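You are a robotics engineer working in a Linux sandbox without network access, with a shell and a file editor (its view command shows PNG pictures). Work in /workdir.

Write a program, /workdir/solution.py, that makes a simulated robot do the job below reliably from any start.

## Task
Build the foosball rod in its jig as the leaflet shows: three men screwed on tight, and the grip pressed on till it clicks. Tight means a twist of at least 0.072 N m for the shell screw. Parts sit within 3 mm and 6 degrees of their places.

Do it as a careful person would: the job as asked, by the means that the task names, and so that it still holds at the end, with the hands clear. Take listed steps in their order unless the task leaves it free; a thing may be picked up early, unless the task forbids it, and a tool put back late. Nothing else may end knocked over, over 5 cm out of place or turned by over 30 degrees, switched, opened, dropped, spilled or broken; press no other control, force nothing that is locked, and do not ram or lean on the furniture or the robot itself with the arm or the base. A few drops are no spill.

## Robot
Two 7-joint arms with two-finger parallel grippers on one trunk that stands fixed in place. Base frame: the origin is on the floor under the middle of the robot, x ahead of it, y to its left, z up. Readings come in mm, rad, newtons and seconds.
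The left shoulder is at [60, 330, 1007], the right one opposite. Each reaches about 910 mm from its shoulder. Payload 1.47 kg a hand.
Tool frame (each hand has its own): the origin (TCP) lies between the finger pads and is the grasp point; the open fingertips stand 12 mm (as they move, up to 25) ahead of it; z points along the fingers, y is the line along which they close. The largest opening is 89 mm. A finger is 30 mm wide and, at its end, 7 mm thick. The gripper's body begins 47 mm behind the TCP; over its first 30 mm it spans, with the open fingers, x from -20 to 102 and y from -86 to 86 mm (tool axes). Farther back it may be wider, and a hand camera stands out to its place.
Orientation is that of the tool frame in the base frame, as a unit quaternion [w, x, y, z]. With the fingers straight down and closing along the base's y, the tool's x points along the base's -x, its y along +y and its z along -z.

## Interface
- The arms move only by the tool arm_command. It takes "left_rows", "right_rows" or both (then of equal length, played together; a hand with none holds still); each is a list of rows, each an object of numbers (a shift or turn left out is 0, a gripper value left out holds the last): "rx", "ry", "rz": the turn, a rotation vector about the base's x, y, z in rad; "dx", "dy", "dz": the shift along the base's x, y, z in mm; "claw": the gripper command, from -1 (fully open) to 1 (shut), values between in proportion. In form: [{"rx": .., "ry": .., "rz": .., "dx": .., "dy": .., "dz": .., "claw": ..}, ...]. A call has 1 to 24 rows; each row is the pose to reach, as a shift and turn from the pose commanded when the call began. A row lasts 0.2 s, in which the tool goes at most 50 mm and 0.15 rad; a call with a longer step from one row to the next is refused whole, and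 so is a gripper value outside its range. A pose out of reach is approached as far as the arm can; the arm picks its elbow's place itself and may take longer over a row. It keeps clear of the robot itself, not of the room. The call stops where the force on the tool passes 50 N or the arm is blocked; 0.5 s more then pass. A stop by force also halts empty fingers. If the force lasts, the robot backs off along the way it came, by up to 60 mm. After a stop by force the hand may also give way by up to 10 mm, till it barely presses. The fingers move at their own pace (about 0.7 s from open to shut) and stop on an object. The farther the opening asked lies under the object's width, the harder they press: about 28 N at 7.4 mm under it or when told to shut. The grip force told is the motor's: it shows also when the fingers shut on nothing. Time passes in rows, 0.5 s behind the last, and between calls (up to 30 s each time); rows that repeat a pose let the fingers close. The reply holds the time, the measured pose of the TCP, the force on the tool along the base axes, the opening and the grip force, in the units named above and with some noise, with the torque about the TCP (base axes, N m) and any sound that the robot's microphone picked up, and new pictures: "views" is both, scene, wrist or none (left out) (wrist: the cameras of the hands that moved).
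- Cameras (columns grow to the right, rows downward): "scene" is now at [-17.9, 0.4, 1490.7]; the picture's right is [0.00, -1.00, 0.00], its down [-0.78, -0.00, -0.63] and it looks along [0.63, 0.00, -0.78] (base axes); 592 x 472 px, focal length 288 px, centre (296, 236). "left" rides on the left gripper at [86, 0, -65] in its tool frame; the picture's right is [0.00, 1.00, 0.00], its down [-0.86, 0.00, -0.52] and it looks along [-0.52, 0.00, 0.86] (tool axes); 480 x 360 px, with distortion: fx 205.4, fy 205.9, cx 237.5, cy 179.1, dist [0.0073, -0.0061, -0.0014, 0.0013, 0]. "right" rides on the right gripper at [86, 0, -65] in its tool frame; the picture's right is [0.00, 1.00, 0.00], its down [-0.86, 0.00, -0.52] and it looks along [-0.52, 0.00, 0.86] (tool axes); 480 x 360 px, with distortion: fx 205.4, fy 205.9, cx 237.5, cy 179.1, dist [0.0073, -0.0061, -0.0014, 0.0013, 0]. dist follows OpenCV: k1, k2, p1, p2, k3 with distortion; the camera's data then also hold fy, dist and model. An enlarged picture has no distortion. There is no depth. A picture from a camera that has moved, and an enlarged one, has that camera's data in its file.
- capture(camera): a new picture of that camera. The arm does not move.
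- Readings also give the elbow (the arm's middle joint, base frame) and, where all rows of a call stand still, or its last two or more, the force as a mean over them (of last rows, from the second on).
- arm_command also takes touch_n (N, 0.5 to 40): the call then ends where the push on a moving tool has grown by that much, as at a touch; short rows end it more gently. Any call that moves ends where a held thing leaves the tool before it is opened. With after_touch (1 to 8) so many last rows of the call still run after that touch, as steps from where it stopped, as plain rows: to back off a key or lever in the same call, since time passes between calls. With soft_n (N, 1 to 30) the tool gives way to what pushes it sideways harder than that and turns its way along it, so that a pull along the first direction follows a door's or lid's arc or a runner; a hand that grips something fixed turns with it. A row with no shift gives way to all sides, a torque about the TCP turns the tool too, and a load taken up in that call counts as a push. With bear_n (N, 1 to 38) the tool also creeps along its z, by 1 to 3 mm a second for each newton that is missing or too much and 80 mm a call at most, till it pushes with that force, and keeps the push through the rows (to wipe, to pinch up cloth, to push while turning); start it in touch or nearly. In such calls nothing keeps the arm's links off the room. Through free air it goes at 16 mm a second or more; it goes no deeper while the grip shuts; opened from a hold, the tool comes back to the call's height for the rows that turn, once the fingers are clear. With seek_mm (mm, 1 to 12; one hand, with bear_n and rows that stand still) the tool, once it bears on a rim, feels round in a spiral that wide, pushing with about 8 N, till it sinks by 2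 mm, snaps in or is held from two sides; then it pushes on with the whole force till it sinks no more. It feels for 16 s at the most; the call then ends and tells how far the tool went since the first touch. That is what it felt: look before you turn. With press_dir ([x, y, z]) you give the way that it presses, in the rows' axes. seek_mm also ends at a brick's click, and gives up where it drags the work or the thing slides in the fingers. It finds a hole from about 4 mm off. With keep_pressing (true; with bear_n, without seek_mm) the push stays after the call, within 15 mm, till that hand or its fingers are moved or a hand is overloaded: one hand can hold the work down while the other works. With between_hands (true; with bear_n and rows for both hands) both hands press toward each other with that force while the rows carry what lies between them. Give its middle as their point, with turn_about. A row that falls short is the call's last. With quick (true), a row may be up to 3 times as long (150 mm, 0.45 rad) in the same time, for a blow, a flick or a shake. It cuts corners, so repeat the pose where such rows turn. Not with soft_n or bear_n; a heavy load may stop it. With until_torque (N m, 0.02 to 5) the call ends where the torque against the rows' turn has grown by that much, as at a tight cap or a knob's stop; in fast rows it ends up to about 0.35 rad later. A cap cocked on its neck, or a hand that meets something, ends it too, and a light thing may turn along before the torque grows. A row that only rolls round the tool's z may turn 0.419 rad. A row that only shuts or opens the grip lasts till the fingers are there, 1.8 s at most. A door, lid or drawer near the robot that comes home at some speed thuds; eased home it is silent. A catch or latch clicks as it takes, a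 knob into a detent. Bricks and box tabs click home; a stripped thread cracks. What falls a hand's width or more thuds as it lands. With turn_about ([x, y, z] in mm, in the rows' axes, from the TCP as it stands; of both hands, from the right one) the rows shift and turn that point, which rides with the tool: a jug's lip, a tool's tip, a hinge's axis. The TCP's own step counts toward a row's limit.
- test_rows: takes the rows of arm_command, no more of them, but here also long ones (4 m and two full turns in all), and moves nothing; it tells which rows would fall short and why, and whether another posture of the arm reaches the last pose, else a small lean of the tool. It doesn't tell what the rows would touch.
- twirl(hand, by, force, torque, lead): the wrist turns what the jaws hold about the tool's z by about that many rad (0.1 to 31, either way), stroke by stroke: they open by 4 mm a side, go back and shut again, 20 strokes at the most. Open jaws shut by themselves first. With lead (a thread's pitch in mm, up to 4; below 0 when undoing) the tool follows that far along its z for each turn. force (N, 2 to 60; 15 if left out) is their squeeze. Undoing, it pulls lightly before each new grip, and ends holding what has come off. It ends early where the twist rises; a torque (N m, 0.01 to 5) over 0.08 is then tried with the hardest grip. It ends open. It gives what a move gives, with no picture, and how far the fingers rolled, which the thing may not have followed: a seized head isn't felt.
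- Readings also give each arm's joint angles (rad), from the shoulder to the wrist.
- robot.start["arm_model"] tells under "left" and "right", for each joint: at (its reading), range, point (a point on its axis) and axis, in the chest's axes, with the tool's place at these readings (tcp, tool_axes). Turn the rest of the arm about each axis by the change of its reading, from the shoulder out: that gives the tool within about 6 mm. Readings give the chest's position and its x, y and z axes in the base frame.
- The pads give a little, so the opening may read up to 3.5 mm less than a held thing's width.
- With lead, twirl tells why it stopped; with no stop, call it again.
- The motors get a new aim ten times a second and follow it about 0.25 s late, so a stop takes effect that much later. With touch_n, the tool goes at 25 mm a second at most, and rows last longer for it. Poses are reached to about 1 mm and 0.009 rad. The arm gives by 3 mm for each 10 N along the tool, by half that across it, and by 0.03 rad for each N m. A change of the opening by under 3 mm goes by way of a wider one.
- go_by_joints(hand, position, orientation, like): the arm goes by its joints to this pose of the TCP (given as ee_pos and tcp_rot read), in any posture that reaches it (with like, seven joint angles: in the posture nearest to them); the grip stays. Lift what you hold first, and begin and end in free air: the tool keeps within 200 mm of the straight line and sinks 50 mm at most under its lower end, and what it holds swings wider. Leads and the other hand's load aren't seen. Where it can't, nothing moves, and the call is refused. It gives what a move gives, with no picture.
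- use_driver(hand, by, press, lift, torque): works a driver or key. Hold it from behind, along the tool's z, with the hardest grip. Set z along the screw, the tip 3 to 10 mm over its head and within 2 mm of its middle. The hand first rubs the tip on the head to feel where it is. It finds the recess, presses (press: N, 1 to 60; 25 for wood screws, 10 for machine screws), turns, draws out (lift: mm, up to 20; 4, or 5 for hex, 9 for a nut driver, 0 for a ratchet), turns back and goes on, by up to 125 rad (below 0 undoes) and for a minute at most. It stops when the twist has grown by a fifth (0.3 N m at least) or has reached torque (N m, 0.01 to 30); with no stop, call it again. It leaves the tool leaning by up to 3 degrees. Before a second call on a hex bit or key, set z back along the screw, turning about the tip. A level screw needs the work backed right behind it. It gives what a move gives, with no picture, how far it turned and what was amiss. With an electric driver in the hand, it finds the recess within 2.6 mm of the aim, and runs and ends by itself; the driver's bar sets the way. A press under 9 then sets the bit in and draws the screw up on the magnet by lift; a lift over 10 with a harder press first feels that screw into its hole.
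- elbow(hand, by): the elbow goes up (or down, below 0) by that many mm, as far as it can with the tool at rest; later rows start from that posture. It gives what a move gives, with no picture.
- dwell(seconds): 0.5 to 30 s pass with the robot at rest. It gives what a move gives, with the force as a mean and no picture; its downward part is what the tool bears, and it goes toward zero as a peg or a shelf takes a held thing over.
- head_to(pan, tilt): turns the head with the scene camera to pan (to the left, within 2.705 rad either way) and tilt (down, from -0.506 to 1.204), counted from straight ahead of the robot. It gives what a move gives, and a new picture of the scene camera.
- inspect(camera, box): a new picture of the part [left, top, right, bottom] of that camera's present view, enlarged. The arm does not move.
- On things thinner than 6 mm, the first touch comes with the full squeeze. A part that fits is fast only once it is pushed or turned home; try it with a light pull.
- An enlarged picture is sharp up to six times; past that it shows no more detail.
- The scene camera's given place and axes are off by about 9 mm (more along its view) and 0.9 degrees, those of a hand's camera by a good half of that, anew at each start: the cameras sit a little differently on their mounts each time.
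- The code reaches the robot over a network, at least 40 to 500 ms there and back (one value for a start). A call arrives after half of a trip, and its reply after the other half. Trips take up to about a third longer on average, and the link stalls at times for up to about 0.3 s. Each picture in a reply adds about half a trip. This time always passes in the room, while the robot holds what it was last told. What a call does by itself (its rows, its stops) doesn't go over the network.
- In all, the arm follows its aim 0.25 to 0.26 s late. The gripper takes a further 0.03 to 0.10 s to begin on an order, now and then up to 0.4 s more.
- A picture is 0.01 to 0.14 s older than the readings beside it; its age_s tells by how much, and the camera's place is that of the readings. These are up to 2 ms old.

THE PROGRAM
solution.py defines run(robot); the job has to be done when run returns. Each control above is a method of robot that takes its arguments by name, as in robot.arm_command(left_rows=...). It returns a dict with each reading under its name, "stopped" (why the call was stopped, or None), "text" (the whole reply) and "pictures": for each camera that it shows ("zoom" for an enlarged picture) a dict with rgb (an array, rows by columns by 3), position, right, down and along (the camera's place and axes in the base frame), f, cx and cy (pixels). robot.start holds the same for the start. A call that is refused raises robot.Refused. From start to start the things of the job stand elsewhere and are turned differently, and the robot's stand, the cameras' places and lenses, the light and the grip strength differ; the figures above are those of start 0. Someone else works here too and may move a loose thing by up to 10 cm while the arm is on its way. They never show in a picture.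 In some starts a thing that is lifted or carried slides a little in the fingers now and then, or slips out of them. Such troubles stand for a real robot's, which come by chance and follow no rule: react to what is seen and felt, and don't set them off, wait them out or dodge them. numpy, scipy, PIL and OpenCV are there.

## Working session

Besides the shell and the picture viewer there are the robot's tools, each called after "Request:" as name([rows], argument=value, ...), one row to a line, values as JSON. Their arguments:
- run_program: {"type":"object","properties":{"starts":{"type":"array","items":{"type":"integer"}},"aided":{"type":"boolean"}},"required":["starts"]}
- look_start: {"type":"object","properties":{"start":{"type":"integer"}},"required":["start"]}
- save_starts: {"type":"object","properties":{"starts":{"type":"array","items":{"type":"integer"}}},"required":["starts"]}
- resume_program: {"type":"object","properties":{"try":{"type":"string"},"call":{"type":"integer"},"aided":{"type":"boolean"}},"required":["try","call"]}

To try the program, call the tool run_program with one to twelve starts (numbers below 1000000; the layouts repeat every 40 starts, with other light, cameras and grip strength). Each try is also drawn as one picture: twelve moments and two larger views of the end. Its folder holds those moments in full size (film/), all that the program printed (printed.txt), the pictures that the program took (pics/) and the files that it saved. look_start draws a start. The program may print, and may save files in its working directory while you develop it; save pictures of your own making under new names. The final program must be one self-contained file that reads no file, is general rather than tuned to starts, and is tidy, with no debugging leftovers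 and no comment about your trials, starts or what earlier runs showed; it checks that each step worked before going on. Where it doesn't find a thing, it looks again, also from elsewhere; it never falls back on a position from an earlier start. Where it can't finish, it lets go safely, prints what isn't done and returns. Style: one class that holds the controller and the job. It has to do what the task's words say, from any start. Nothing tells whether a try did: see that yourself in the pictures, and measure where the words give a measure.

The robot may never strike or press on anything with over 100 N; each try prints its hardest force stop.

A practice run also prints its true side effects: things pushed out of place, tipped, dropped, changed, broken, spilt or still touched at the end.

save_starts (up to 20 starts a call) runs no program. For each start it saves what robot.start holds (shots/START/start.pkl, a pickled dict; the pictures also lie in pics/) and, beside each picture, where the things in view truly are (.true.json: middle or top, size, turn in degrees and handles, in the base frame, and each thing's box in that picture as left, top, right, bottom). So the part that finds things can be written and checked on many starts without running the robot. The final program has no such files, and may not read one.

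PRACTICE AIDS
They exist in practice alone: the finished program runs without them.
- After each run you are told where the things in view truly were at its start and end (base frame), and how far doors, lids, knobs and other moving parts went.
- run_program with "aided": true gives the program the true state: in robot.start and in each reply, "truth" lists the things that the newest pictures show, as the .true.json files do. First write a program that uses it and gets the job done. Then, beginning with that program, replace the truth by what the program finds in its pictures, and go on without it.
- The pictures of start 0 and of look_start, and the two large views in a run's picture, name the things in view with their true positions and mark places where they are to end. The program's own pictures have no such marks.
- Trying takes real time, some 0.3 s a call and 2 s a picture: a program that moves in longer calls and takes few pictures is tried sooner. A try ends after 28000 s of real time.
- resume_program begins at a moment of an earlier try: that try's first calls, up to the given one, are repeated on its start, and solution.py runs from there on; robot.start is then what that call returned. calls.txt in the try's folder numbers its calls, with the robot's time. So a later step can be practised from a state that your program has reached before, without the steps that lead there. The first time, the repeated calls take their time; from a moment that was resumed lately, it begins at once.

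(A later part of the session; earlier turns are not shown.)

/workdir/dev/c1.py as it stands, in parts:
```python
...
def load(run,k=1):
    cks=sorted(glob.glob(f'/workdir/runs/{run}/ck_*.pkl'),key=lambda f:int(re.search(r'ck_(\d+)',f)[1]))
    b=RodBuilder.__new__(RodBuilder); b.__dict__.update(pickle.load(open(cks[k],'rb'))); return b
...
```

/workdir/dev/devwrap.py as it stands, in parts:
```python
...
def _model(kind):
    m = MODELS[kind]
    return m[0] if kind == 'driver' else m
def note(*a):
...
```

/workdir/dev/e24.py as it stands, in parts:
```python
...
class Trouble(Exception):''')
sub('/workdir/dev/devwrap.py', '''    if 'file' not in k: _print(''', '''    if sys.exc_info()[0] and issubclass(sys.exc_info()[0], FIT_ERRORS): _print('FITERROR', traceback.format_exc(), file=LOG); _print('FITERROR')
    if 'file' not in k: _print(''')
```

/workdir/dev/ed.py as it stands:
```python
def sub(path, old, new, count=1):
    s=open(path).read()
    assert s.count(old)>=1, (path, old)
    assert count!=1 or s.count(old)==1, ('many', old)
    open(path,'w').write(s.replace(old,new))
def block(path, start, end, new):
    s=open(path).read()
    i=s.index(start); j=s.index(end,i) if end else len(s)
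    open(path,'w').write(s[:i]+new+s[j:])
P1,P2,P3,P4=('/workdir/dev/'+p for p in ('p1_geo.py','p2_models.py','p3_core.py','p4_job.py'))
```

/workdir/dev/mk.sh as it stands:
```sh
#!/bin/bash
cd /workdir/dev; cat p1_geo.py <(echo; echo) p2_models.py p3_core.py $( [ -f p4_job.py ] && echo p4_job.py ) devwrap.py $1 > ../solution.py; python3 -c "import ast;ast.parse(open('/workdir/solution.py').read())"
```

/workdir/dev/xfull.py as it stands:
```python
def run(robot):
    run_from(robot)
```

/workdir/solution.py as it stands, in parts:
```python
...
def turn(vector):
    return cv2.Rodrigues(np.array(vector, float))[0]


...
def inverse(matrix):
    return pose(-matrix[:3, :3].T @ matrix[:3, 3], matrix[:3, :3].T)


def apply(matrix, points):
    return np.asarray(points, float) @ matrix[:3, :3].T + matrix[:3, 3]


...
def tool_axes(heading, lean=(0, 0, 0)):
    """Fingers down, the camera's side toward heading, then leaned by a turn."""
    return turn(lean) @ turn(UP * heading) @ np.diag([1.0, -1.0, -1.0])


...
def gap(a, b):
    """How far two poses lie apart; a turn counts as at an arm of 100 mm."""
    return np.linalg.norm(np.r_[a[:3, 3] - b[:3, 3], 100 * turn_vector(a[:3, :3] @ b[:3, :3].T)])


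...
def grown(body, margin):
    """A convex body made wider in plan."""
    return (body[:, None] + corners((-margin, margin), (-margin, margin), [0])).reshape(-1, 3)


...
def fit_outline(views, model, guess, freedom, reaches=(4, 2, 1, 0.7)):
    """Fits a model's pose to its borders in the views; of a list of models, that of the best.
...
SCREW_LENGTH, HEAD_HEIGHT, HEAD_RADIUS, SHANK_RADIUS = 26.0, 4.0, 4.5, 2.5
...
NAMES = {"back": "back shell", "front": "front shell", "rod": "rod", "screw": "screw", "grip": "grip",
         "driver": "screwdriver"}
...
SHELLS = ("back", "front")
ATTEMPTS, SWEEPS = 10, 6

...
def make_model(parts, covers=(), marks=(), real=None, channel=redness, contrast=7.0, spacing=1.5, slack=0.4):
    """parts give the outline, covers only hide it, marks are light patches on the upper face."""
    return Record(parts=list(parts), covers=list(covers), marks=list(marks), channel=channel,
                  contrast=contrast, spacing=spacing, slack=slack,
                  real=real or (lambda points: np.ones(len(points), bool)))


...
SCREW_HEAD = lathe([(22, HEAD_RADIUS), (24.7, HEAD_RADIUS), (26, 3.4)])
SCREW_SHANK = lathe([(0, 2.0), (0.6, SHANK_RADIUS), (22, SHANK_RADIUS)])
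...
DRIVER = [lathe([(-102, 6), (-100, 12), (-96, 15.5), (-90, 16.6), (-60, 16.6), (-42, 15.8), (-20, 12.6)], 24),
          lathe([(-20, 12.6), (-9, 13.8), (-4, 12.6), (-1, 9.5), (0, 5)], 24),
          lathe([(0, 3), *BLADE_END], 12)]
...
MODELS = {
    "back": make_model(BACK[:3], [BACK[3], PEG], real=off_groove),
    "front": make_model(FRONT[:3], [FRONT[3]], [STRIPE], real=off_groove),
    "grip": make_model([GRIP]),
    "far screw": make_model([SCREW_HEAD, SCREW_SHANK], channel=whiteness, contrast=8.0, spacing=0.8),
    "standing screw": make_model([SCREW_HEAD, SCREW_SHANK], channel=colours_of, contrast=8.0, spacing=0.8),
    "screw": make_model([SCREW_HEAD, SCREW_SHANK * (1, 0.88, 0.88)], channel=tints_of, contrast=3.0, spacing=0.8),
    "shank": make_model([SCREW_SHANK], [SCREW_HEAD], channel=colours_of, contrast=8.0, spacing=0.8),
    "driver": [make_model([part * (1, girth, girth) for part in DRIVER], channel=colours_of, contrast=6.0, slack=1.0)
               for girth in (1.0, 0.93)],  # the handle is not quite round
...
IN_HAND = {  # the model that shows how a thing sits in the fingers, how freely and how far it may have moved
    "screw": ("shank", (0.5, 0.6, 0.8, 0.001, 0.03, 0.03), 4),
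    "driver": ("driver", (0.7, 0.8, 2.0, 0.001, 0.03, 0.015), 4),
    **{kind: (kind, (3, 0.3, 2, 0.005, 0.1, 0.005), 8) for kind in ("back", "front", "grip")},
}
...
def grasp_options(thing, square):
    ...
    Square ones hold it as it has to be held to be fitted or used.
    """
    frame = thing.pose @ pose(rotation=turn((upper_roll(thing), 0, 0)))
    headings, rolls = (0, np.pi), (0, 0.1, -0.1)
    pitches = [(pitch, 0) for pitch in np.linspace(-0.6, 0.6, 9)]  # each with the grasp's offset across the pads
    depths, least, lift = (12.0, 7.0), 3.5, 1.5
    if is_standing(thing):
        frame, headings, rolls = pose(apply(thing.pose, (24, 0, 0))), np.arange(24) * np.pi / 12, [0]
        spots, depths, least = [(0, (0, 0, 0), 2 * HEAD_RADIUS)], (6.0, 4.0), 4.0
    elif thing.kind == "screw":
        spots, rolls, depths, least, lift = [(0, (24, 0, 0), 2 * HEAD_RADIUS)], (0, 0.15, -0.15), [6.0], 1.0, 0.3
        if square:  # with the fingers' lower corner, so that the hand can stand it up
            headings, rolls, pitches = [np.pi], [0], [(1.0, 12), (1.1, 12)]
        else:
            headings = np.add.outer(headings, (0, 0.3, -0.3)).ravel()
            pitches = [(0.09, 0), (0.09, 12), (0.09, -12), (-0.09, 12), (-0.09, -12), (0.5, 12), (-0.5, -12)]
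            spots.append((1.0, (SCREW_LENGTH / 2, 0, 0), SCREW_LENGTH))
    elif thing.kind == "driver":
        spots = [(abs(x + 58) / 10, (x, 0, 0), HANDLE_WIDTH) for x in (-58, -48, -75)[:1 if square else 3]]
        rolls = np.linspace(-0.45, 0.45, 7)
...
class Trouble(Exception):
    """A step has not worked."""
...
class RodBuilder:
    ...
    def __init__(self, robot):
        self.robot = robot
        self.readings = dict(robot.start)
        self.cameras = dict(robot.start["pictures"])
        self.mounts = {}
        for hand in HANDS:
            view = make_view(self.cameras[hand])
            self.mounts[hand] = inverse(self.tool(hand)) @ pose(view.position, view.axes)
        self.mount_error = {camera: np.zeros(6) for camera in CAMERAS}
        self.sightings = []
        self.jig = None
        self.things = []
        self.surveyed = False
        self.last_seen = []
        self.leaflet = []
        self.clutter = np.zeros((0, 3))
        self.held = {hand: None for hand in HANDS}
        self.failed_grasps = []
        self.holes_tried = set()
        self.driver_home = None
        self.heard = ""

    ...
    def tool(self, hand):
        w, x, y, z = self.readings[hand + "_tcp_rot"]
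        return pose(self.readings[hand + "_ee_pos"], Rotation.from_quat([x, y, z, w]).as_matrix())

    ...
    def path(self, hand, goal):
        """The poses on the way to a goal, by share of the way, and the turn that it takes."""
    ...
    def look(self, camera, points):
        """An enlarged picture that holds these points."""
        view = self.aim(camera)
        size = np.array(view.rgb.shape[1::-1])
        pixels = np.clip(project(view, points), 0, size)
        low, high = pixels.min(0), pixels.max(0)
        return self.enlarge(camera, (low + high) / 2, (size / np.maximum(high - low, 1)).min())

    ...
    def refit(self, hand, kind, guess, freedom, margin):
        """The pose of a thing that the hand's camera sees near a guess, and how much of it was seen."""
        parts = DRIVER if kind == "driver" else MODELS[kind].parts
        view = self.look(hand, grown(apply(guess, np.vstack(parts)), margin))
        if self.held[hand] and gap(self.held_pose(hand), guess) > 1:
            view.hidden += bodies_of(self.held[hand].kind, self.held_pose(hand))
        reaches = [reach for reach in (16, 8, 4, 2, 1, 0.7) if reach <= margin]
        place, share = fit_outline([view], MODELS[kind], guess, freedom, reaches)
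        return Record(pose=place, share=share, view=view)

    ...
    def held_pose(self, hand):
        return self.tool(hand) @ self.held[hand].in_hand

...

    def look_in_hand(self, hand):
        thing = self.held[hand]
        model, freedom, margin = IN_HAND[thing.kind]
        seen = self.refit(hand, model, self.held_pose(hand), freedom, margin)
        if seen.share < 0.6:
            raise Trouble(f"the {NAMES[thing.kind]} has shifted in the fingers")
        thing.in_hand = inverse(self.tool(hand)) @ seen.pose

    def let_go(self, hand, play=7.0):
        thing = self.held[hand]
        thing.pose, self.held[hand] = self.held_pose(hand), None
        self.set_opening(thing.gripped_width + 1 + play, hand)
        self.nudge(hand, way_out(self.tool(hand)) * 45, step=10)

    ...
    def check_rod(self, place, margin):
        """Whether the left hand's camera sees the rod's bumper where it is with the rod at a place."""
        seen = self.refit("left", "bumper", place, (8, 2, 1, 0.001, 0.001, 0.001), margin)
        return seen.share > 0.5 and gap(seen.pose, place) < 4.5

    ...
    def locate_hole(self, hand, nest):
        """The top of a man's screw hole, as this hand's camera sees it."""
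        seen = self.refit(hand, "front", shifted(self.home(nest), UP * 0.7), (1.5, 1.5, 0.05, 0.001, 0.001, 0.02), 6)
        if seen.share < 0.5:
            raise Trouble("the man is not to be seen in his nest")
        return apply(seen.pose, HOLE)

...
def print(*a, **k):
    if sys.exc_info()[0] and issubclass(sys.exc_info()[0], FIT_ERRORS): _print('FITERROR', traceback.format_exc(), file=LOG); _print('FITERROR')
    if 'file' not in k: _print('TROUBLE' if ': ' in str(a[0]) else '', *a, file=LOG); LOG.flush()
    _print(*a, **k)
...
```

```bash
cd /workdir; cat > dev/sh1.py <<'E'
import sys,glob,pickle,re,numpy as np
sys.path.insert(0,'/workdir')
import solution as S
from solution import *
cases=[]
for f in sorted(glob.glob('/workdir/runs/04[0-8]*/log.txt')):
    L=open(f).read().split('\n')
    for i,l in enumerate(L):
        if l.startswith('FIT shank'):
            n=int(L[i-1].split()[0][1:]); p=f[:-7]+f'fit_{n:04d}.pkl'
            try: cases.append((p,float(l.split()[2]),pickle.load(open(p,'rb'))))
            except Exception as e: pass
print(len(cases))
fr=IN_HAND['screw'][1]
def m(g,sl=0.4,c=8.0): return make_model([SCREW_SHANK*(1,g,g)],[SCREW_HEAD],channel=colours_of,contrast=c,spacing=0.8,slack=sl)
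opts={'1.0':m(1),'.93':m(.93),'.86':m(.86),'list':[m(1),m(.86)],'.93c5':m(.93,0.4,5.0),'listc5':[m(1,.4,5.),m(.86,.4,5.)]}
R={k:[] for k in opts}
for p,sh,(view,kind,guess,place,jig) in cases:
    row=[]
    for k,mm in opts.items():
        pl,s=fit_outline([view],mm,guess,fr,(4,2,1,0.7)); R[k].append(s); row.append(f'{s:.2f}({np.linalg.norm((pl-place)[:3,3]):.1f})')
    if 0<sh<0.8: print(p[14:],sh,*row)
for k,v in R.items():
    v=np.array(v); print(k,np.percentile(v[v>0],[0,2,5,25,50]).round(2))
E
python3 dev/sh1.py
```

```text
Traceback (most recent call last):
  File "/workdir/dev/sh1.py", line 13, in <module>
    print(len(cases))
    ~~~~~^^^^^^^^^^^^
  File "/workdir/solution.py", line 2436, in print
    if 'file' not in k: _print('TROUBLE' if ': ' in str(a[0]) else '', *a, file=LOG); LOG.flush()
                                                                                ^^^
NameError: name 'LOG' is not defined
```

```bash
cd /workdir; sed -i 's/^from solution import \*/from solution import *\nfrom builtins import print/' dev/sh1.py; python3 dev/sh1.py
```

```text
160
040_start45/fit_0789.pkl 0.45 0.45(0.0) 0.59(0.4) 0.69(0.5) 0.69(0.5) 0.73(0.4) 0.70(0.5)
040_start45/fit_1018.pkl 0.73 0.73(0.0) 0.53(0.2) 0.66(0.5) 0.73(0.0) 0.53(0.2) 0.75(0.0)
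040_start47/fit_0608.pkl 0.79 0.79(0.0) 0.84(0.1) 0.77(0.2) 0.79(0.0) 0.84(0.1) 0.79(0.0)
040_start47/fit_0714.pkl 0.73 0.73(0.0) 0.48(0.2) 0.92(0.7) 0.92(0.7) 0.48(0.2) 0.92(0.7)
041_start57/fit_0763.pkl 0.5 0.50(0.0) 0.48(0.3) 0.56(0.5) 0.56(0.5) 0.44(0.3) 0.58(0.5)
041_start57/fit_0808.pkl 0.66 0.66(0.0) 0.74(0.1) 0.79(0.3) 0.79(0.3) 0.74(0.1) 0.79(0.3)
042_start56/fit_0500.pkl 0.79 0.79(0.0) 0.88(0.2) 0.79(0.4) 0.79(0.0) 0.88(0.2) 0.79(0.0)
043_start59/fit_0328.pkl 0.7 0.70(0.0) 0.57(0.3) 0.43(0.4) 0.70(0.0) 0.48(0.7) 0.80(0.3)
043_start59/fit_0341.pkl 0.62 0.62(0.0) 0.43(0.6) 0.38(0.5) 0.62(0.0) 0.43(0.7) 0.73(0.4)
043_start67/fit_0349.pkl 0.76 0.76(0.0) 0.90(0.2) 0.97(0.3) 0.97(0.3) 0.90(0.2) 0.97(0.3)
047_start67/fit_0308.pkl 0.79 0.79(0.0) 0.97(0.2) 1.00(0.3) 1.00(0.3) 0.97(0.2) 1.00(0.3)
048_start98/fit_0747.pkl 0.55 0.55(0.0) 0.89(0.3) 1.00(0.6) 1.00(0.6) 0.89(0.3) 1.00(0.6)
048_start98/fit_0792.pkl 0.58 0.58(0.0) 0.95(0.2) 1.00(0.4) 1.00(0.4) 0.95(0.2) 1.00(0.4)
048_start98/fit_0836.pkl 0.58 0.58(0.0) 0.83(0.3) 0.98(0.4) 0.98(0.4) 0.83(0.3) 0.98(0.4)
048_start98/fit_0881.pkl 0.58 0.58(0.0) 0.88(0.2) 1.00(0.4) 1.00(0.4) 0.88(0.2) 1.00(0.4)
048_start98/fit_0926.pkl 0.55 0.55(0.0) 0.75(0.6) 0.95(0.6) 0.95(0.6) 0.75(0.6) 0.95(0.6)
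1.0 [0.45 0.55 0.63 0.93 0.95]
.93 [0.43 0.53 0.74 0.94 0.98]
.86 [0.32 0.43 0.58 0.72 0.83]
list [0.32 0.68 0.79 0.93 0.96]
.93c5 [0.43 0.48 0.74 0.94 0.98]
listc5 [0.34 0.73 0.79 0.93 0.96]
```

```bash
cd /workdir/dev; cat > e25.py <<'E'
from ed import *
sub(P2, '''    "shank": make_model([SCREW_SHANK], [SCREW_HEAD], channel=colours_of, contrast=8.0, spacing=0.8),
''', '''    "shank": [make_model([SCREW_SHANK * (1, girth, girth)], [SCREW_HEAD], channel=colours_of, contrast=5.0, spacing=0.8)
              for girth in (1.0, 0.86)],  # against a bright ground only the thread's core shows
''')
sub(P2, "ATTEMPTS, SWEEPS = 10, 6", "ATTEMPTS, SWEEPS = 14, 6")
sub(P4, '''        parts = DRIVER if kind == "driver" else MODELS[kind].parts
        view = self.look(hand, grown(apply(guess, np.vstack(parts)), margin))
''', '''        model = MODELS[kind]
        parts = (model[0] if isinstance(model, list) else model).parts
        view = self.look(hand, grown(apply(guess, np.vstack(parts)), margin))
''')
sub(P4, "fit_outline([view], MODELS[kind], guess, freedom, reaches)\n        return Record", "fit_outline([view], model, guess, freedom, reaches)\n        return Record")
sub(P3, '''        spots, depths, least = [(0, (0, 0, 0), 2 * HEAD_RADIUS)], (6.0, 4.0), 4.0
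''', '''        spots, depths, least = [(0, (0, 0, 0), 2 * HEAD_RADIUS)], (6.0, 4.0), 4.0
        if square:  # leaning farther, the camera would see the shank hidden by the head
            pitches = pitches[:-2]
''')
block(P4, '''    def look_in_hand(self, hand):''', '''    def let_go(''', '''    def look_in_hand(self, hand):
        """Measures how a thing sits in the fingers. If it shows badly after a new grip too, touch has to do."""
        thing = self.held[hand]
        model, freedom, margin = IN_HAND[thing.kind]
        seen = self.refit(hand, model, self.held_pose(hand), freedom, margin)
        if seen.share < 0.6 and not self.gripped_anew:
            self.gripped_anew = True
            raise Trouble(f"the {NAMES[thing.kind]} does not show where it should be in the fingers")
        if seen.share > 0.4:
            thing.in_hand = inverse(self.tool(hand)) @ seen.pose
        self.gripped_anew = seen.share < 0.6

''')
sub(P3, '''        self.holes_tried = set()
''', '''        self.gripped_anew = False
        self.holes_tried = set()
''')
sub(P4, '''        if seen.share < 0.5:
            raise Trouble("the man is not''', '''        if seen.share < 0.4:
            raise Trouble("the man is not''')
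sub(P4, "return seen.share > 0.5 and gap(seen.pose, place) < 4.5", "return seen.share > 0.45 and gap(seen.pose, place) < 4.5")
sub('/workdir/dev/devwrap.py', "return m[0] if kind == 'driver' else m", "return m[0] if isinstance(m, list) else m")
E
python3 e25.py; awk 'length>120{print FILENAME":"FNR": "length}' p?_*.py; python3 - <<'E'
import sys; sys.path.insert(0,'/workdir')
import solution as S, numpy as np
from scipy.spatial.transform import Rotation as R
q=[0.14776010333066977, 0.8273456687450109, -0.47766824456280293, 0.2559280063003]
M=R.from_quat(q[1:]+q[:1]).as_matrix(); print(M.round(2)); print((S.tool_axes(0)@S.turn((0,0.6,0))).round(2))
E
sed -n 100,135p ../runs/048_start98/log.txt | grep -v inspect | cut -c1-150 | tail -8; sed -n 738,895p ../runs/048_start98/log.txt | grep -v "^   #" | cut -c1-200
```

```text
[[ 0.41 -0.87  0.28]
 [-0.71 -0.5  -0.49]
 [ 0.56  0.   -0.83]]
[[ 0.83  0.    0.56]
 [ 0.   -1.    0.  ]
 [ 0.56  0.   -0.83]]
PICK back left 1.4 at [-158.  239.  -10.] to [-58. -78.  12.]
   #107 t195   lx2 [690.1, 21.0, 866.1] F[0.2, 0.7, -0.3] T[0.02, -0.04, 0.02] w39.3 g0.0  
   #108 t197 go_by_joints {'hand': 'left', 'position': [543.2070575010499, 264.4179478633984, 865.3742455649858], 'orientation': [-0.02205680802346040
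   #109 t199   lx3 [543.1, 264.8, 817.3] F[0.3, 0.2, -0.6] T[0.0, 0.01, -0.01] w46.2 g0.1  
FIT back 0.00 moved [0. 0. 0.] [0 0 0] in jig [-168.1  232.3   -5.6]
TROUBLE the right back shell: the back shell is not where it was
   #111 t201   lx2 [541.9, 265.9, 862.2] F[-0.2, 0.7, 0.1] T[0.01, -0.02, 0.02] w46.2 g0.0  
   #112 t203 go_by_joints {'hand': 'left', 'position': [300.0, 560.0, 1060.0], 'orientation': [0.0, 0.7071067811865475, 0.7071067811865475, 0.0], 'lik
SEARCH screw at [ 67. 135.   0.] score 2.05 share 0.93 found [ 75.2 142.3 -14.4] x [-0.9   0.42  0.11] zz 0.99 1s
SEARCH screw at [ 75. 142. -14.] score 2.06 share 0.93 found [ 75.2 142.3 -14.4] x [-0.9   0.42  0.11] zz 0.99 1s
SURVEY [('driver', -174, -143, 1.0), ('grip', -80, -540, 1.0), ('screw', 75, 142, 0.93)] 7529
FIT front 0.88 moved [-0.44 -0.04 -0.  ] [0 0 0] in jig [  -0.4 -190.    13.1]
HEIGHT -7.93
DRAG screw [ 75. 142. -14.]
TROUBLE starting the right screw: the screw could not be gripped where it lay
SEARCH screw at [ 68. 139.   0.] score 2.02 share 0.89 found [ 76.3 147.4 -14.4] x [-0.89  0.44  0.11] zz 0.99 1s
SEARCH screw at [ 76. 147. -14.] score 2.02 share 0.89 found [ 76.3 147.4 -14.4] x [-0.89  0.44  0.11] zz 0.99 1s
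SURVEY [('driver', -174, -143, 1.0), ('grip', -80, -540, 1.0), ('screw', 76, 147, 0.89)] 7529
FIT front 0.92 moved [-0.38 -0.27 -0.  ] [ 0  0 -1] in jig [  -0.4 -190.3   13.1]
HEIGHT -8.53
DRAG screw [ 76. 147. -14.]
TROUBLE starting the right screw: the screw could not be gripped where it lay
SEARCH screw at [ 69. 148.   0.] score 2.06 share 0.94 found [ 79.1 155.  -14.4] x [-0.89  0.44  0.11] zz 0.99 1s
SEARCH screw at [ 79. 155. -14.] score 2.06 share 0.94 found [ 79.1 155.  -14.4] x [-0.89  0.44  0.11] zz 0.99 1s
SURVEY [('driver', -174, -143, 1.0), ('grip', -80, -540, 1.0), ('screw', 79, 155, 0.94)] 7529
FIT front 0.90 moved [-0.39 -0.18  0.  ] [ 0  0 -1] in jig [  -0.4 -190.2   13.1]
HEIGHT -7.84
PICK screw left 9.3 at [ 79. 155. -14.] to [-125.  240.  -16.]
FIT screw 0.93 moved [-0.02  0.17 -0.  ] [  0   0 -10] in jig [ 94.3 147.6 -16.1]
PICK screw left 4.3 at [-125.  257.  -15.] to [ -19. -190.   17.]
FIT screw 0.26 moved [-0.08  1.71 -0.  ] [  0   0 -60] in jig [-126.7  239.9  -16.3]
TROUBLE starting the right screw: the screw is not where it was
SEARCH screw at [-137.  253.    0.] score 1.95 share 0.83 found [-126.7  256.9  -14.4] x [0.27 0.96 0.11] zz 0.99 1s
SEARCH screw at [-127.  257.  -14.] score 1.97 share 0.84 found [-126.6  256.9  -14.2] x [0.27 0.96 0.11] zz 0.99 1s
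SURVEY [('driver', -174, -143, 1.0), ('grip', -80, -540, 1.0), ('screw', -127, 257, 0.84)] 7529
FIT front 0.90 moved [-0.28 -0.01 -0.  ] [0 0 0] in jig [  -0.3 -190.    13.1]
HEIGHT -7.53
PICK screw left 6.8 at [-127.  257.  -14.] to [ -19. -190.   17.]
```

```bash
cd /workdir/dev; ./mk.sh xfull.py; cd ..; python3 -c "import solution"; du -sh runs; df -h /workdir | tail -1
```

```text
11G	runs
/dev/vda        252G   12G   70G  15% /
```

Request:
run_program(starts=[98,103,109,120,121,122,123,124,125,126,127,128])

```text
start 98: the program ran to its end; ended at 1797 s after 725 calls; force stops 0; side effects: none; picture: runs/049_start98/film.png
truly, at the start (base frame, mm): foosball man back shell middle [539.0, 262.0, 749.0], turned 124.0 degrees; foosball man front shell middle [583.0, -274.0, 746.0], turned -87.0 degrees; foosball man back shell middle [570.0, 426.0, 749.0], turned -70.0 degrees; foosball man front shell middle [559.0, -371.0, 746.0], turned -175.0 degrees; foosball man back shell middle [617.0, 544.0, 749.0], turned 168.0 degrees; foosball man front shell middle [694.0, -431.0, 746.0], turned -106.0 degrees; spare foosball rod middle [814.0, 20.0, 760.0], turned -180.0 degrees; shell screw middle [576.0, 13.0, 753.0], turned -142.0 degrees; shell screw middle [497.0, 74.0, 753.0], turned 65.0 degrees; rod grip middle [729.0, -308.0, 756.0], turned -3.0 degrees; cross screwdriver middle [526.0, -130.0, 755.0], turned 86.0 degrees
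truly, at the end (base frame, mm): foosball man back shell middle [676.0, -170.0, 767.0], turned -90.0 degrees; foosball man front shell middle [675.0, 21.0, 777.0], turned -91.0 degrees; foosball man back shell middle [675.0, 210.0, 767.0], turned -90.0 degrees; foosball man front shell middle [675.0, 210.0, 777.0], turned -90.0 degrees; foosball man back shell middle [675.0, 20.0, 767.0], turned -90.0 degrees; foosball man front shell middle [675.0, -170.0, 777.0], turned -89.0 degrees; spare foosball rod middle [693.0, 20.0, 771.0], turned -180.0 degrees; shell screw middle [674.0, 210.0, 775.0], turned -16.0 degrees; shell screw middle [674.0, 20.0, 775.0], turned 17.0 degrees; rod grip middle [693.0, -425.0, 771.0], turned 179.0 degrees
The rod is built.

start 103: the program ran to its end; ended at 1899 s after 858 calls; force stops 0; side effects: none; picture: runs/049_start103/film.png
truly, at the start (base frame, mm): foosball man back shell middle [489.0, 419.0, 749.0], turned 116.0 degrees; foosball man front shell middle [512.0, -388.0, 746.0], turned -93.0 degrees; foosball man back shell middle [509.0, 278.0, 749.0], turned -83.0 degrees; foosball man front shell middle [559.0, -456.0, 746.0], turned -77.0 degrees; foosball man back shell middle [582.0, 389.0, 749.0], turned 178.0 degrees; foosball man front shell middle [558.0, -568.0, 746.0], turned 16.0 degrees; spare foosball rod middle [764.0, -80.0, 760.0], turned -180.0 degrees; shell screw middle [578.0, 218.0, 753.0], turned 29.0 degrees; shell screw middle [703.0, 232.0, 753.0], turned -124.0 degrees; shell screw middle [511.0, 129.0, 753.0], turned 104.0 degrees; rod grip middle [689.0, -477.0, 756.0], turned -3.0 degrees; cross screwdriver middle [480.0, -221.0, 755.0], turned 91.0 degrees
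truly, at the end (base frame, mm): foosball man back shell middle [625.0, -80.0, 767.0], turned -90.0 degrees; foosball man front shell middle [625.0, -270.0, 777.0], turned -90.0 degrees; foosball man back shell middle [625.0, 110.0, 767.0], turned -90.0 degrees; foosball man front shell middle [625.0, -80.0, 777.0], turned -90.0 degrees; foosball man back shell middle [625.0, -270.0, 767.0], turned -90.0 degrees; foosball man front shell middle [625.0, 110.0, 777.0], turned -91.0 degrees; spare foosball rod middle [643.0, -80.0, 771.0], turned -180.0 degrees; shell screw middle [624.0, 110.0, 775.0], turned -29.0 degrees; shell screw middle [624.0, -80.0, 775.0], turned -126.0 degrees; rod grip middle [644.0, -525.0, 771.0], turned 178.0 degrees
the left back shell: the back shell is not where it was
starting the right screw: the screw does not show where it should be in the fingers
The rod is built.

start 109: the program ran to its end; ended at 1432 s after 647 calls; force stops 0; side effects: none; picture: runs/049_start109/film.png
truly, at the start (base frame, mm): foosball man back shell middle [517.0, 356.0, 749.0], turned -90.0 degrees; foosball man front shell middle [661.0, -217.0, 746.0], turned -95.0 degrees; foosball man back shell middle [508.0, 428.0, 749.0], turned -84.0 degrees; foosball man front shell middle [536.0, -297.0, 746.0], turned 11.0 degrees; foosball man back shell middle [542.0, 570.0, 749.0], turned -18.0 degrees; foosball man front shell middle [651.0, -411.0, 746.0], turned -75.0 degrees; spare foosball rod middle [764.0, 70.0, 760.0], turned 180.0 degrees; shell screw middle [513.0, 269.0, 753.0], turned 49.0 degrees; shell screw middle [514.0, 146.0, 753.0], turned 34.0 degrees; shell screw middle [462.0, 32.0, 753.0], turned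 110.0 degrees; rod grip middle [703.0, -305.0, 756.0], turned -21.0 degrees; cross screwdriver middle [510.0, -17.0, 755.0], turned 92.0 degrees
truly, at the end (base frame, mm): foosball man back shell middle [625.0, 260.0, 767.0], turned -90.0 degrees; foosball man front shell middle [625.0, -119.0, 777.0], turned -90.0 degrees; foosball man back shell middle [625.0, 70.0, 767.0], turned -91.0 degrees; foosball man front shell middle [625.0, 70.0, 777.0], turned -90.0 degrees; foosball man back shell middle [625.0, -120.0, 767.0], turned -90.0 degrees; foosball man front shell middle [625.0, 260.0, 777.0], turned -89.0 degrees; spare foosball rod middle [643.0, 70.0, 771.0], turned -180.0 degrees; shell screw middle [624.0, 260.0, 775.0], turned 31.0 degrees; shell screw middle [624.0, 70.0, 775.0], turned 62.0 degrees; rod grip middle [643.0, -375.0, 771.0], turned 179.0 degrees
the middle front shell: the front shell is not where it was
The rod is built.

start 120: the program ran to its end; ended at 1747 s after 771 calls; force stops 0; side effects: none; picture: runs/049_start120/film.png
truly, at the start (base frame, mm): foosball man back shell middle [520.0, 106.0, 749.0], turned 156.0 degrees; foosball man front shell middle [576.0, -665.0, 746.0], turned -164.0 degrees; foosball man back shell middle [594.0, 386.0, 749.0], turned -67.0 degrees; foosball man front shell middle [548.0, -428.0, 746.0], turned -106.0 degrees; foosball man back shell middle [581.0, 294.0, 749.0], turned -87.0 degrees; foosball man front shell middle [786.0, -638.0, 746.0], turned 83.0 degrees; spare foosball rod middle [814.0, -130.0, 760.0], turned 180.0 degrees; shell screw middle [569.0, 248.0, 753.0], turned -50.0 degrees; shell screw middle [519.0, -72.0, 753.0], turned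 107.0 degrees; shell screw middle [771.0, 18.0, 753.0], turned -69.0 degrees; rod grip middle [649.0, -482.0, 756.0], turned -26.0 degrees; cross screwdriver middle [547.0, -252.0, 755.0], turned 92.0 degrees
truly, at the end (base frame, mm): foosball man back shell middle [675.0, -320.0, 767.0], turned -90.0 degrees; foosball man front shell middle [675.0, -129.0, 777.0], turned -90.0 degrees; foosball man back shell middle [675.0, -130.0, 767.0], turned -90.0 degrees; foosball man front shell middle [675.0, -320.0, 777.0], turned -90.0 degrees; foosball man back shell middle [676.0, 60.0, 767.0], turned -90.0 degrees; foosball man front shell middle [676.0, 60.0, 777.0], turned -90.0 degrees; spare foosball rod middle [693.0, -130.0, 771.0], turned 180.0 degrees; shell screw middle [675.0, 60.0, 775.0], turned -114.0 degrees; shell screw middle [674.0, -130.0, 775.0], turned 56.0 degrees; shell screw middle [673.0, -320.0, 775.0], turned -112.0 degrees; rod grip middle [691.0, -575.0, 771.0], turned 179.0 degrees
tightening the right screw: the screwdriver slipped out of the right hand
The rod is built.

start 121: the program ran to its end; ended at 1612 s after 781 calls; force stops 0; side effects: none; picture: runs/049_start121/film.png
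truly, at the start (base frame, mm): foosball man back shell middle [586.0, 170.0, 749.0], turned -87.0 degrees; foosball man front shell middle [650.0, -542.0, 746.0], turned -155.0 degrees; foosball man back shell middle [577.0, 257.0, 749.0], turned -89.0 degrees; foosball man front shell middle [554.0, -488.0, 746.0], turned -166.0 degrees; foosball man back shell middle [599.0, 389.0, 749.0], turned -100.0 degrees; foosball man front shell middle [712.0, -643.0, 746.0], turned -88.0 degrees; spare foosball rod middle [814.0, -130.0, 760.0], turned 180.0 degrees; shell screw middle [523.0, 46.0, 753.0], turned 38.0 degrees; shell screw middle [491.0, -288.0, 753.0], turned 4.0 degrees; shell screw middle [763.0, 228.0, 753.0], turned 118.0 degrees; rod grip middle [745.0, -459.0, 756.0], turned -6.0 degrees; cross screwdriver middle [550.0, -284.0, 755.0], turned 83.0 degrees
truly, at the end (base frame, mm): foosball man back shell middle [675.0, -130.0, 767.0], turned -90.0 degrees; foosball man front shell middle [675.0, -130.0, 777.0], turned -91.0 degrees; foosball man back shell middle [675.0, 60.0, 767.0], turned -91.0 degrees; foosball man front shell middle [675.0, -320.0, 777.0], turned -89.0 degrees; foosball man back shell middle [675.0, -320.0, 767.0], turned -90.0 degrees; foosball man front shell middle [675.0, 60.0, 777.0], turned -91.0 degrees; spare foosball rod middle [693.0, -130.0, 771.0], turned 180.0 degrees; shell screw middle [674.0, 60.0, 775.0], turned -3.0 degrees; shell screw middle [674.0, -130.0, 775.0], turned -21.0 degrees; shell screw middle [674.0, -320.0, 775.0], turned 55.0 degrees; rod grip middle [692.0, -575.0, 771.0], turned 0.0 degrees
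the right back shell: the back shell slipped out of the right hand
the rod: the grip slipped out of the right hand
The rod is built.

start 122: the program ran to its end; ended at 1644 s after 744 calls; force stops 0; side effects: none; picture: runs/049_start122/film.png
truly, at the start (base frame, mm): foosball man back shell middle [520.0, 176.0, 749.0], turned -88.0 degrees; foosball man front shell middle [498.0, -425.0, 746.0], turned 111.0 degrees; foosball man back shell middle [525.0, 234.0, 749.0], turned -90.0 degrees; foosball man front shell middle [517.0, -523.0, 746.0], turned 95.0 degrees; foosball man back shell middle [520.0, 333.0, 749.0], turned 165.0 degrees; foosball man front shell middle [544.0, -645.0, 746.0], turned -108.0 degrees; spare foosball rod middle [764.0, -130.0, 760.0], turned 180.0 degrees; shell screw middle [452.0, -46.0, 753.0], turned -68.0 degrees; shell screw middle [462.0, -14.0, 753.0], turned 54.0 degrees; shell screw middle [727.0, -141.0, 753.0], turned 113.0 degrees; rod grip middle [696.0, -493.0, 756.0], turned -6.0 degrees; cross screwdriver middle [482.0, -206.0, 755.0], turned 94.0 degrees
truly, at the end (base frame, mm): foosball man back shell middle [625.0, -130.0, 767.0], turned -90.0 degrees; foosball man front shell middle [625.0, -130.0, 777.0], turned -90.0 degrees; foosball man back shell middle [625.0, -320.0, 767.0], turned -90.0 degrees; foosball man front shell middle [625.0, 61.0, 777.0], turned -91.0 degrees; foosball man back shell middle [625.0, 60.0, 767.0], turned -90.0 degrees; foosball man front shell middle [625.0, -321.0, 777.0], turned -90.0 degrees; spare foosball rod middle [642.0, -130.0, 771.0], turned 180.0 degrees; shell screw middle [624.0, -130.0, 775.0], turned -130.0 degrees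; shell screw middle [623.0, -320.0, 775.0], turned -175.0 degrees; rod grip middle [642.0, -575.0, 771.0], turned 176.0 degrees
tightening the left screw: the screwdriver slipped out of the left hand
The rod is built.

start 123: the program ran to its end; ended at 1617 s after 756 calls; force stops 0; side effects: none; picture: runs/049_start123/film.png
truly, at the start (base frame, mm): foosball man back shell middle [426.0, 368.0, 749.0], turned -79.0 degrees; foosball man front shell middle [455.0, -221.0, 746.0], turned 84.0 degrees; foosball man back shell middle [439.0, 429.0, 749.0], turned -90.0 degrees; foosball man front shell middle [506.0, -308.0, 746.0], turned -86.0 degrees; foosball man back shell middle [431.0, 494.0, 749.0], turned -87.0 degrees; foosball man front shell middle [490.0, -439.0, 746.0], turned 70.0 degrees; spare foosball rod middle [664.0, 70.0, 760.0], turned 180.0 degrees; shell screw middle [471.0, 573.0, 753.0], turned 25.0 degrees; shell screw middle [396.0, -173.0, 753.0], turned -160.0 degrees; shell screw middle [382.0, 101.0, 753.0], turned -129.0 degrees; rod grip middle [736.0, -293.0, 756.0], turned -34.0 degrees; cross screwdriver middle [395.0, -46.0, 755.0], turned 86.0 degrees
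truly, at the end (base frame, mm): foosball man back shell middle [525.0, 260.0, 767.0], turned -90.0 degrees; foosball man front shell middle [525.0, 70.0, 777.0], turned -90.0 degrees; foosball man back shell middle [525.0, 70.0, 767.0], turned -90.0 degrees; foosball man front shell middle [525.0, -119.0, 777.0], turned -91.0 degrees; foosball man back shell middle [525.0, -120.0, 767.0], turned -90.0 degrees; foosball man front shell middle [525.0, 261.0, 777.0], turned -90.0 degrees; spare foosball rod middle [543.0, 70.0, 771.0], turned 180.0 degrees; shell screw middle [524.0, 70.0, 775.0], turned 81.0 degrees; shell screw middle [524.0, 260.0, 775.0], turned -169.0 degrees; rod grip middle [542.0, -375.0, 771.0], turned 154.0 degrees
the left front shell: the front shell slipped out of the right hand
tightening the left screw: the screwdriver slipped out of the left hand
tightening the left screw: the screwdriver slipped out of the left hand
The rod is built.

start 124: the program ran to its end; ended at 1582 s after 644 calls; force stops 0; side effects: none; picture: runs/049_start124/film.png
truly, at the start (base frame, mm): foosball man back shell middle [455.0, 278.0, 749.0], turned 29.0 degrees; foosball man front shell middle [489.0, -303.0, 746.0], turned 95.0 degrees; foosball man back shell middle [489.0, 384.0, 749.0], turned 94.0 degrees; foosball man front shell middle [467.0, -416.0, 746.0], turned -128.0 degrees; foosball man back shell middle [483.0, 510.0, 749.0], turned -120.0 degrees; foosball man front shell middle [591.0, -598.0, 746.0], turned 38.0 degrees; spare foosball rod middle [714.0, -30.0, 760.0], turned -180.0 degrees; shell screw middle [386.0, 358.0, 753.0], turned 153.0 degrees; shell screw middle [398.0, 109.0, 753.0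], turned 54.0 degrees; shell screw middle [672.0, 205.0, 753.0], turned 4.0 degrees; rod grip middle [604.0, -357.0, 756.0], turned -16.0 degrees; cross screwdriver middle [436.0, -81.0, 755.0], turned 79.0 degrees
truly, at the end (base frame, mm): foosball man back shell middle [575.0, -30.0, 767.0], turned -90.0 degrees; foosball man front shell middle [575.0, -30.0, 777.0], turned -91.0 degrees; foosball man back shell middle [576.0, -220.0, 767.0], turned -90.0 degrees; foosball man front shell middle [576.0, -219.0, 777.0], turned -90.0 degrees; foosball man back shell middle [575.0, 160.0, 767.0], turned -90.0 degrees; foosball man front shell middle [575.0, 160.0, 777.0], turned -90.0 degrees; spare foosball rod middle [593.0, -30.0, 771.0], turned -180.0 degrees; shell screw middle [574.0, 160.0, 775.0], turned 74.0 degrees; shell screw middle [574.0, -30.0, 775.0], turned -27.0 degrees; shell screw middle [574.0, -220.0, 775.0], turned -83.0 degrees; rod grip middle [594.0, -475.0, 771.0], turned 2.0 degrees
The rod is built.

start 125: the program ran to its end; ended at 1523 s after 809 calls; force stops 0; side effects: none; picture: runs/049_start125/film.png
truly, at the start (base frame, mm): foosball man back shell middle [479.0, 302.0, 749.0], turned -77.0 degrees; foosball man front shell middle [467.0, -282.0, 746.0], turned -96.0 degrees; foosball man back shell middle [462.0, 377.0, 749.0], turned -85.0 degrees; foosball man front shell middle [476.0, -361.0, 746.0], turned -106.0 degrees; foosball man back shell middle [448.0, 493.0, 749.0], turned -171.0 degrees; foosball man front shell middle [598.0, -516.0, 746.0], turned -168.0 degrees; spare foosball rod middle [714.0, 20.0, 760.0], turned 180.0 degrees; shell screw middle [680.0, 323.0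, 753.0], turned -31.0 degrees; shell screw middle [760.0, 53.0, 753.0], turned -148.0 degrees; shell screw middle [390.0, 252.0, 753.0], turned 40.0 degrees; rod grip middle [604.0, -341.0, 756.0], turned -38.0 degrees; cross screwdriver middle [419.0, -63.0, 755.0], turned 86.0 degrees
truly, at the end (base frame, mm): foosball man back shell middle [576.0, -170.0, 767.0], turned -90.0 degrees; foosball man front shell middle [575.0, 21.0, 777.0], turned -90.0 degrees; foosball man back shell middle [575.0, 210.0, 767.0], turned -91.0 degrees; foosball man front shell middle [576.0, -169.0, 777.0], turned -90.0 degrees; foosball man back shell middle [575.0, 20.0, 767.0], turned -90.0 degrees; foosball man front shell middle [576.0, 210.0, 777.0], turned -90.0 degrees; spare foosball rod middle [593.0, 20.0, 771.0], turned -180.0 degrees; shell screw middle [574.0, 210.0, 775.0], turned -49.0 degrees; shell screw middle [574.0, -170.0, 775.0], turned 153.0 degrees; shell screw middle [574.0, 20.0, 775.0], turned -121.0 degrees; rod grip middle [594.0, -425.0, 771.0], turned 3.0 degrees
the middle front shell: the front shell is not where it was
the screw slipped out of the left hand
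starting the middle screw: no screw stands in the hole
the grip: the grip slipped out of the right hand
The rod is built.

start 126: the program ran to its end; ended at 1722 s after 738 calls; force stops 0; side effects: none; picture: runs/049_start126/film.png
truly, at the start (base frame, mm): foosball man back shell middle [536.0, 265.0, 749.0], turned -78.0 degrees; foosball man front shell middle [581.0, -327.0, 746.0], turned -100.0 degrees; foosball man back shell middle [517.0, 341.0, 749.0], turned -79.0 degrees; foosball man front shell middle [521.0, -427.0, 746.0], turned -77.0 degrees; foosball man back shell middle [540.0, 484.0, 749.0], turned -67.0 degrees; foosball man front shell middle [621.0, -566.0, 746.0], turned 148.0 degrees; spare foosball rod middle [764.0, -30.0, 760.0], turned 180.0 degrees; shell screw middle [721.0, -27.0, 753.0], turned -52.0 degrees; shell screw middle [500.0, 207.0, 753.0], turned 56.0 degrees; shell screw middle [485.0, 15.0, 753.0], turned 60.0 degrees; rod grip middle [673.0, -430.0, 756.0], turned -42.0 degrees; cross screwdriver middle [512.0, -173.0, 755.0], turned 88.0 degrees
truly, at the end (base frame, mm): foosball man back shell middle [626.0, -220.0, 767.0], turned -90.0 degrees; foosball man front shell middle [626.0, -220.0, 777.0], turned -90.0 degrees; foosball man back shell middle [626.0, -30.0, 767.0], turned -90.0 degrees; foosball man front shell middle [625.0, -29.0, 777.0], turned -91.0 degrees; foosball man back shell middle [625.0, 160.0, 767.0], turned -90.0 degrees; foosball man front shell middle [625.0, 160.0, 777.0], turned -90.0 degrees; spare foosball rod middle [643.0, -30.0, 771.0], turned -180.0 degrees; shell screw middle [624.0, -220.0, 775.0], turned -99.0 degrees; shell screw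 middle [624.0, -30.0, 775.0], turned 179.0 degrees; shell screw middle [624.0, 160.0, 775.0], turned 12.0 degrees; rod grip middle [644.0, -475.0, 771.0], turned 1.0 degrees
The rod is built.

start 127: the program ran to its end; ended at 1679 s after 643 calls; force stops 0; side effects: none; picture: runs/049_start127/film.png
truly, at the start (base frame, mm): foosball man back shell middle [577.0, 336.0, 749.0], turned 117.0 degrees; foosball man front shell middle [538.0, -307.0, 746.0], turned 153.0 degrees; foosball man back shell middle [592.0, 430.0, 749.0], turned -86.0 degrees; foosball man front shell middle [628.0, -480.0, 746.0], turned -86.0 degrees; foosball man back shell middle [569.0, 549.0, 749.0], turned -54.0 degrees; foosball man front shell middle [648.0, -328.0, 746.0], turned 147.0 degrees; spare foosball rod middle [814.0, 20.0, 760.0], turned 180.0 degrees; shell screw middle [498.0, 448.0, 753.0], turned -153.0 degrees; shell screw middle [515.0, 238.0, 753.0], turned -63.0 degrees; shell screw middle [529.0, 45.0, 753.0], turned 141.0 degrees; rod grip middle [757.0, -363.0, 756.0], turned -24.0 degrees; cross screwdriver middle [523.0, -122.0, 755.0], turned 91.0 degrees
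truly, at the end (base frame, mm): foosball man back shell middle [676.0, -171.0, 767.0], turned -90.0 degrees; foosball man front shell middle [675.0, 210.0, 777.0], turned -91.0 degrees; foosball man back shell middle [675.0, 210.0, 767.0], turned -90.0 degrees; foosball man front shell middle [676.0, -171.0, 777.0], turned -91.0 degrees; foosball man back shell middle [676.0, 20.0, 767.0], turned -90.0 degrees; foosball man front shell middle [676.0, 20.0, 777.0], turned -90.0 degrees; spare foosball rod middle [693.0, 20.0, 771.0], turned -180.0 degrees; shell screw middle [674.0, 20.0, 775.0], turned 118.0 degrees; shell screw middle [674.0, -171.0, 775.0], turned -147.0 degrees; shell screw middle [674.0, 210.0, 775.0], turned 124.0 degrees; rod grip middle [694.0, -425.0, 771.0], turned 171.0 degrees
The rod is built.

start 128: the program ran to its end; ended at 1681 s after 732 calls; force stops 0; side effects: none; picture: runs/049_start128/film.png
truly, at the start (base frame, mm): foosball man back shell middle [558.0, 193.0, 749.0], turned -57.0 degrees; foosball man front shell middle [505.0, -579.0, 746.0], turned -18.0 degrees; foosball man back shell middle [531.0, 282.0, 749.0], turned -92.0 degrees; foosball man front shell middle [536.0, -371.0, 746.0], turned -99.0 degrees; foosball man back shell middle [542.0, 405.0, 749.0], turned -74.0 degrees; foosball man front shell middle [612.0, -479.0, 746.0], turned 33.0 degrees; spare foosball rod middle [764.0, -80.0, 760.0], turned 180.0 degrees; shell screw middle [464.0, 31.0, 753.0], turned 2.0 degrees; shell screw middle [525.0, 79.0, 753.0], turned 13.0 degrees; shell screw middle [479.0, 242.0, 753.0], turned -56.0 degrees; rod grip middle [708.0, -412.0, 756.0], turned -21.0 degrees;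 cross screwdriver middle [490.0, -221.0, 755.0], turned 86.0 degrees
truly, at the end (base frame, mm): foosball man back shell middle [625.0, -270.0, 767.0], turned -90.0 degrees; foosball man front shell middle [626.0, 110.0, 777.0], turned -90.0 degrees; foosball man back shell middle [626.0, 110.0, 767.0], turned -90.0 degrees; foosball man front shell middle [624.0, -270.0, 777.0], turned -90.0 degrees; foosball man back shell middle [626.0, -80.0, 767.0], turned -90.0 degrees; foosball man front shell middle [625.0, -81.0, 777.0], turned -90.0 degrees; spare foosball rod middle [643.0, -80.0, 771.0], turned 180.0 degrees; shell screw middle [624.0, -80.0, 775.0], turned -37.0 degrees; shell screw middle [624.0, 110.0, 775.0], turned -125.0 degrees; rod grip middle [641.0, -525.0, 771.0], turned 180.0 degrees
the grip: the grip has not clicked home
the grip: the grip slipped out of the right hand
The rod is built.
```

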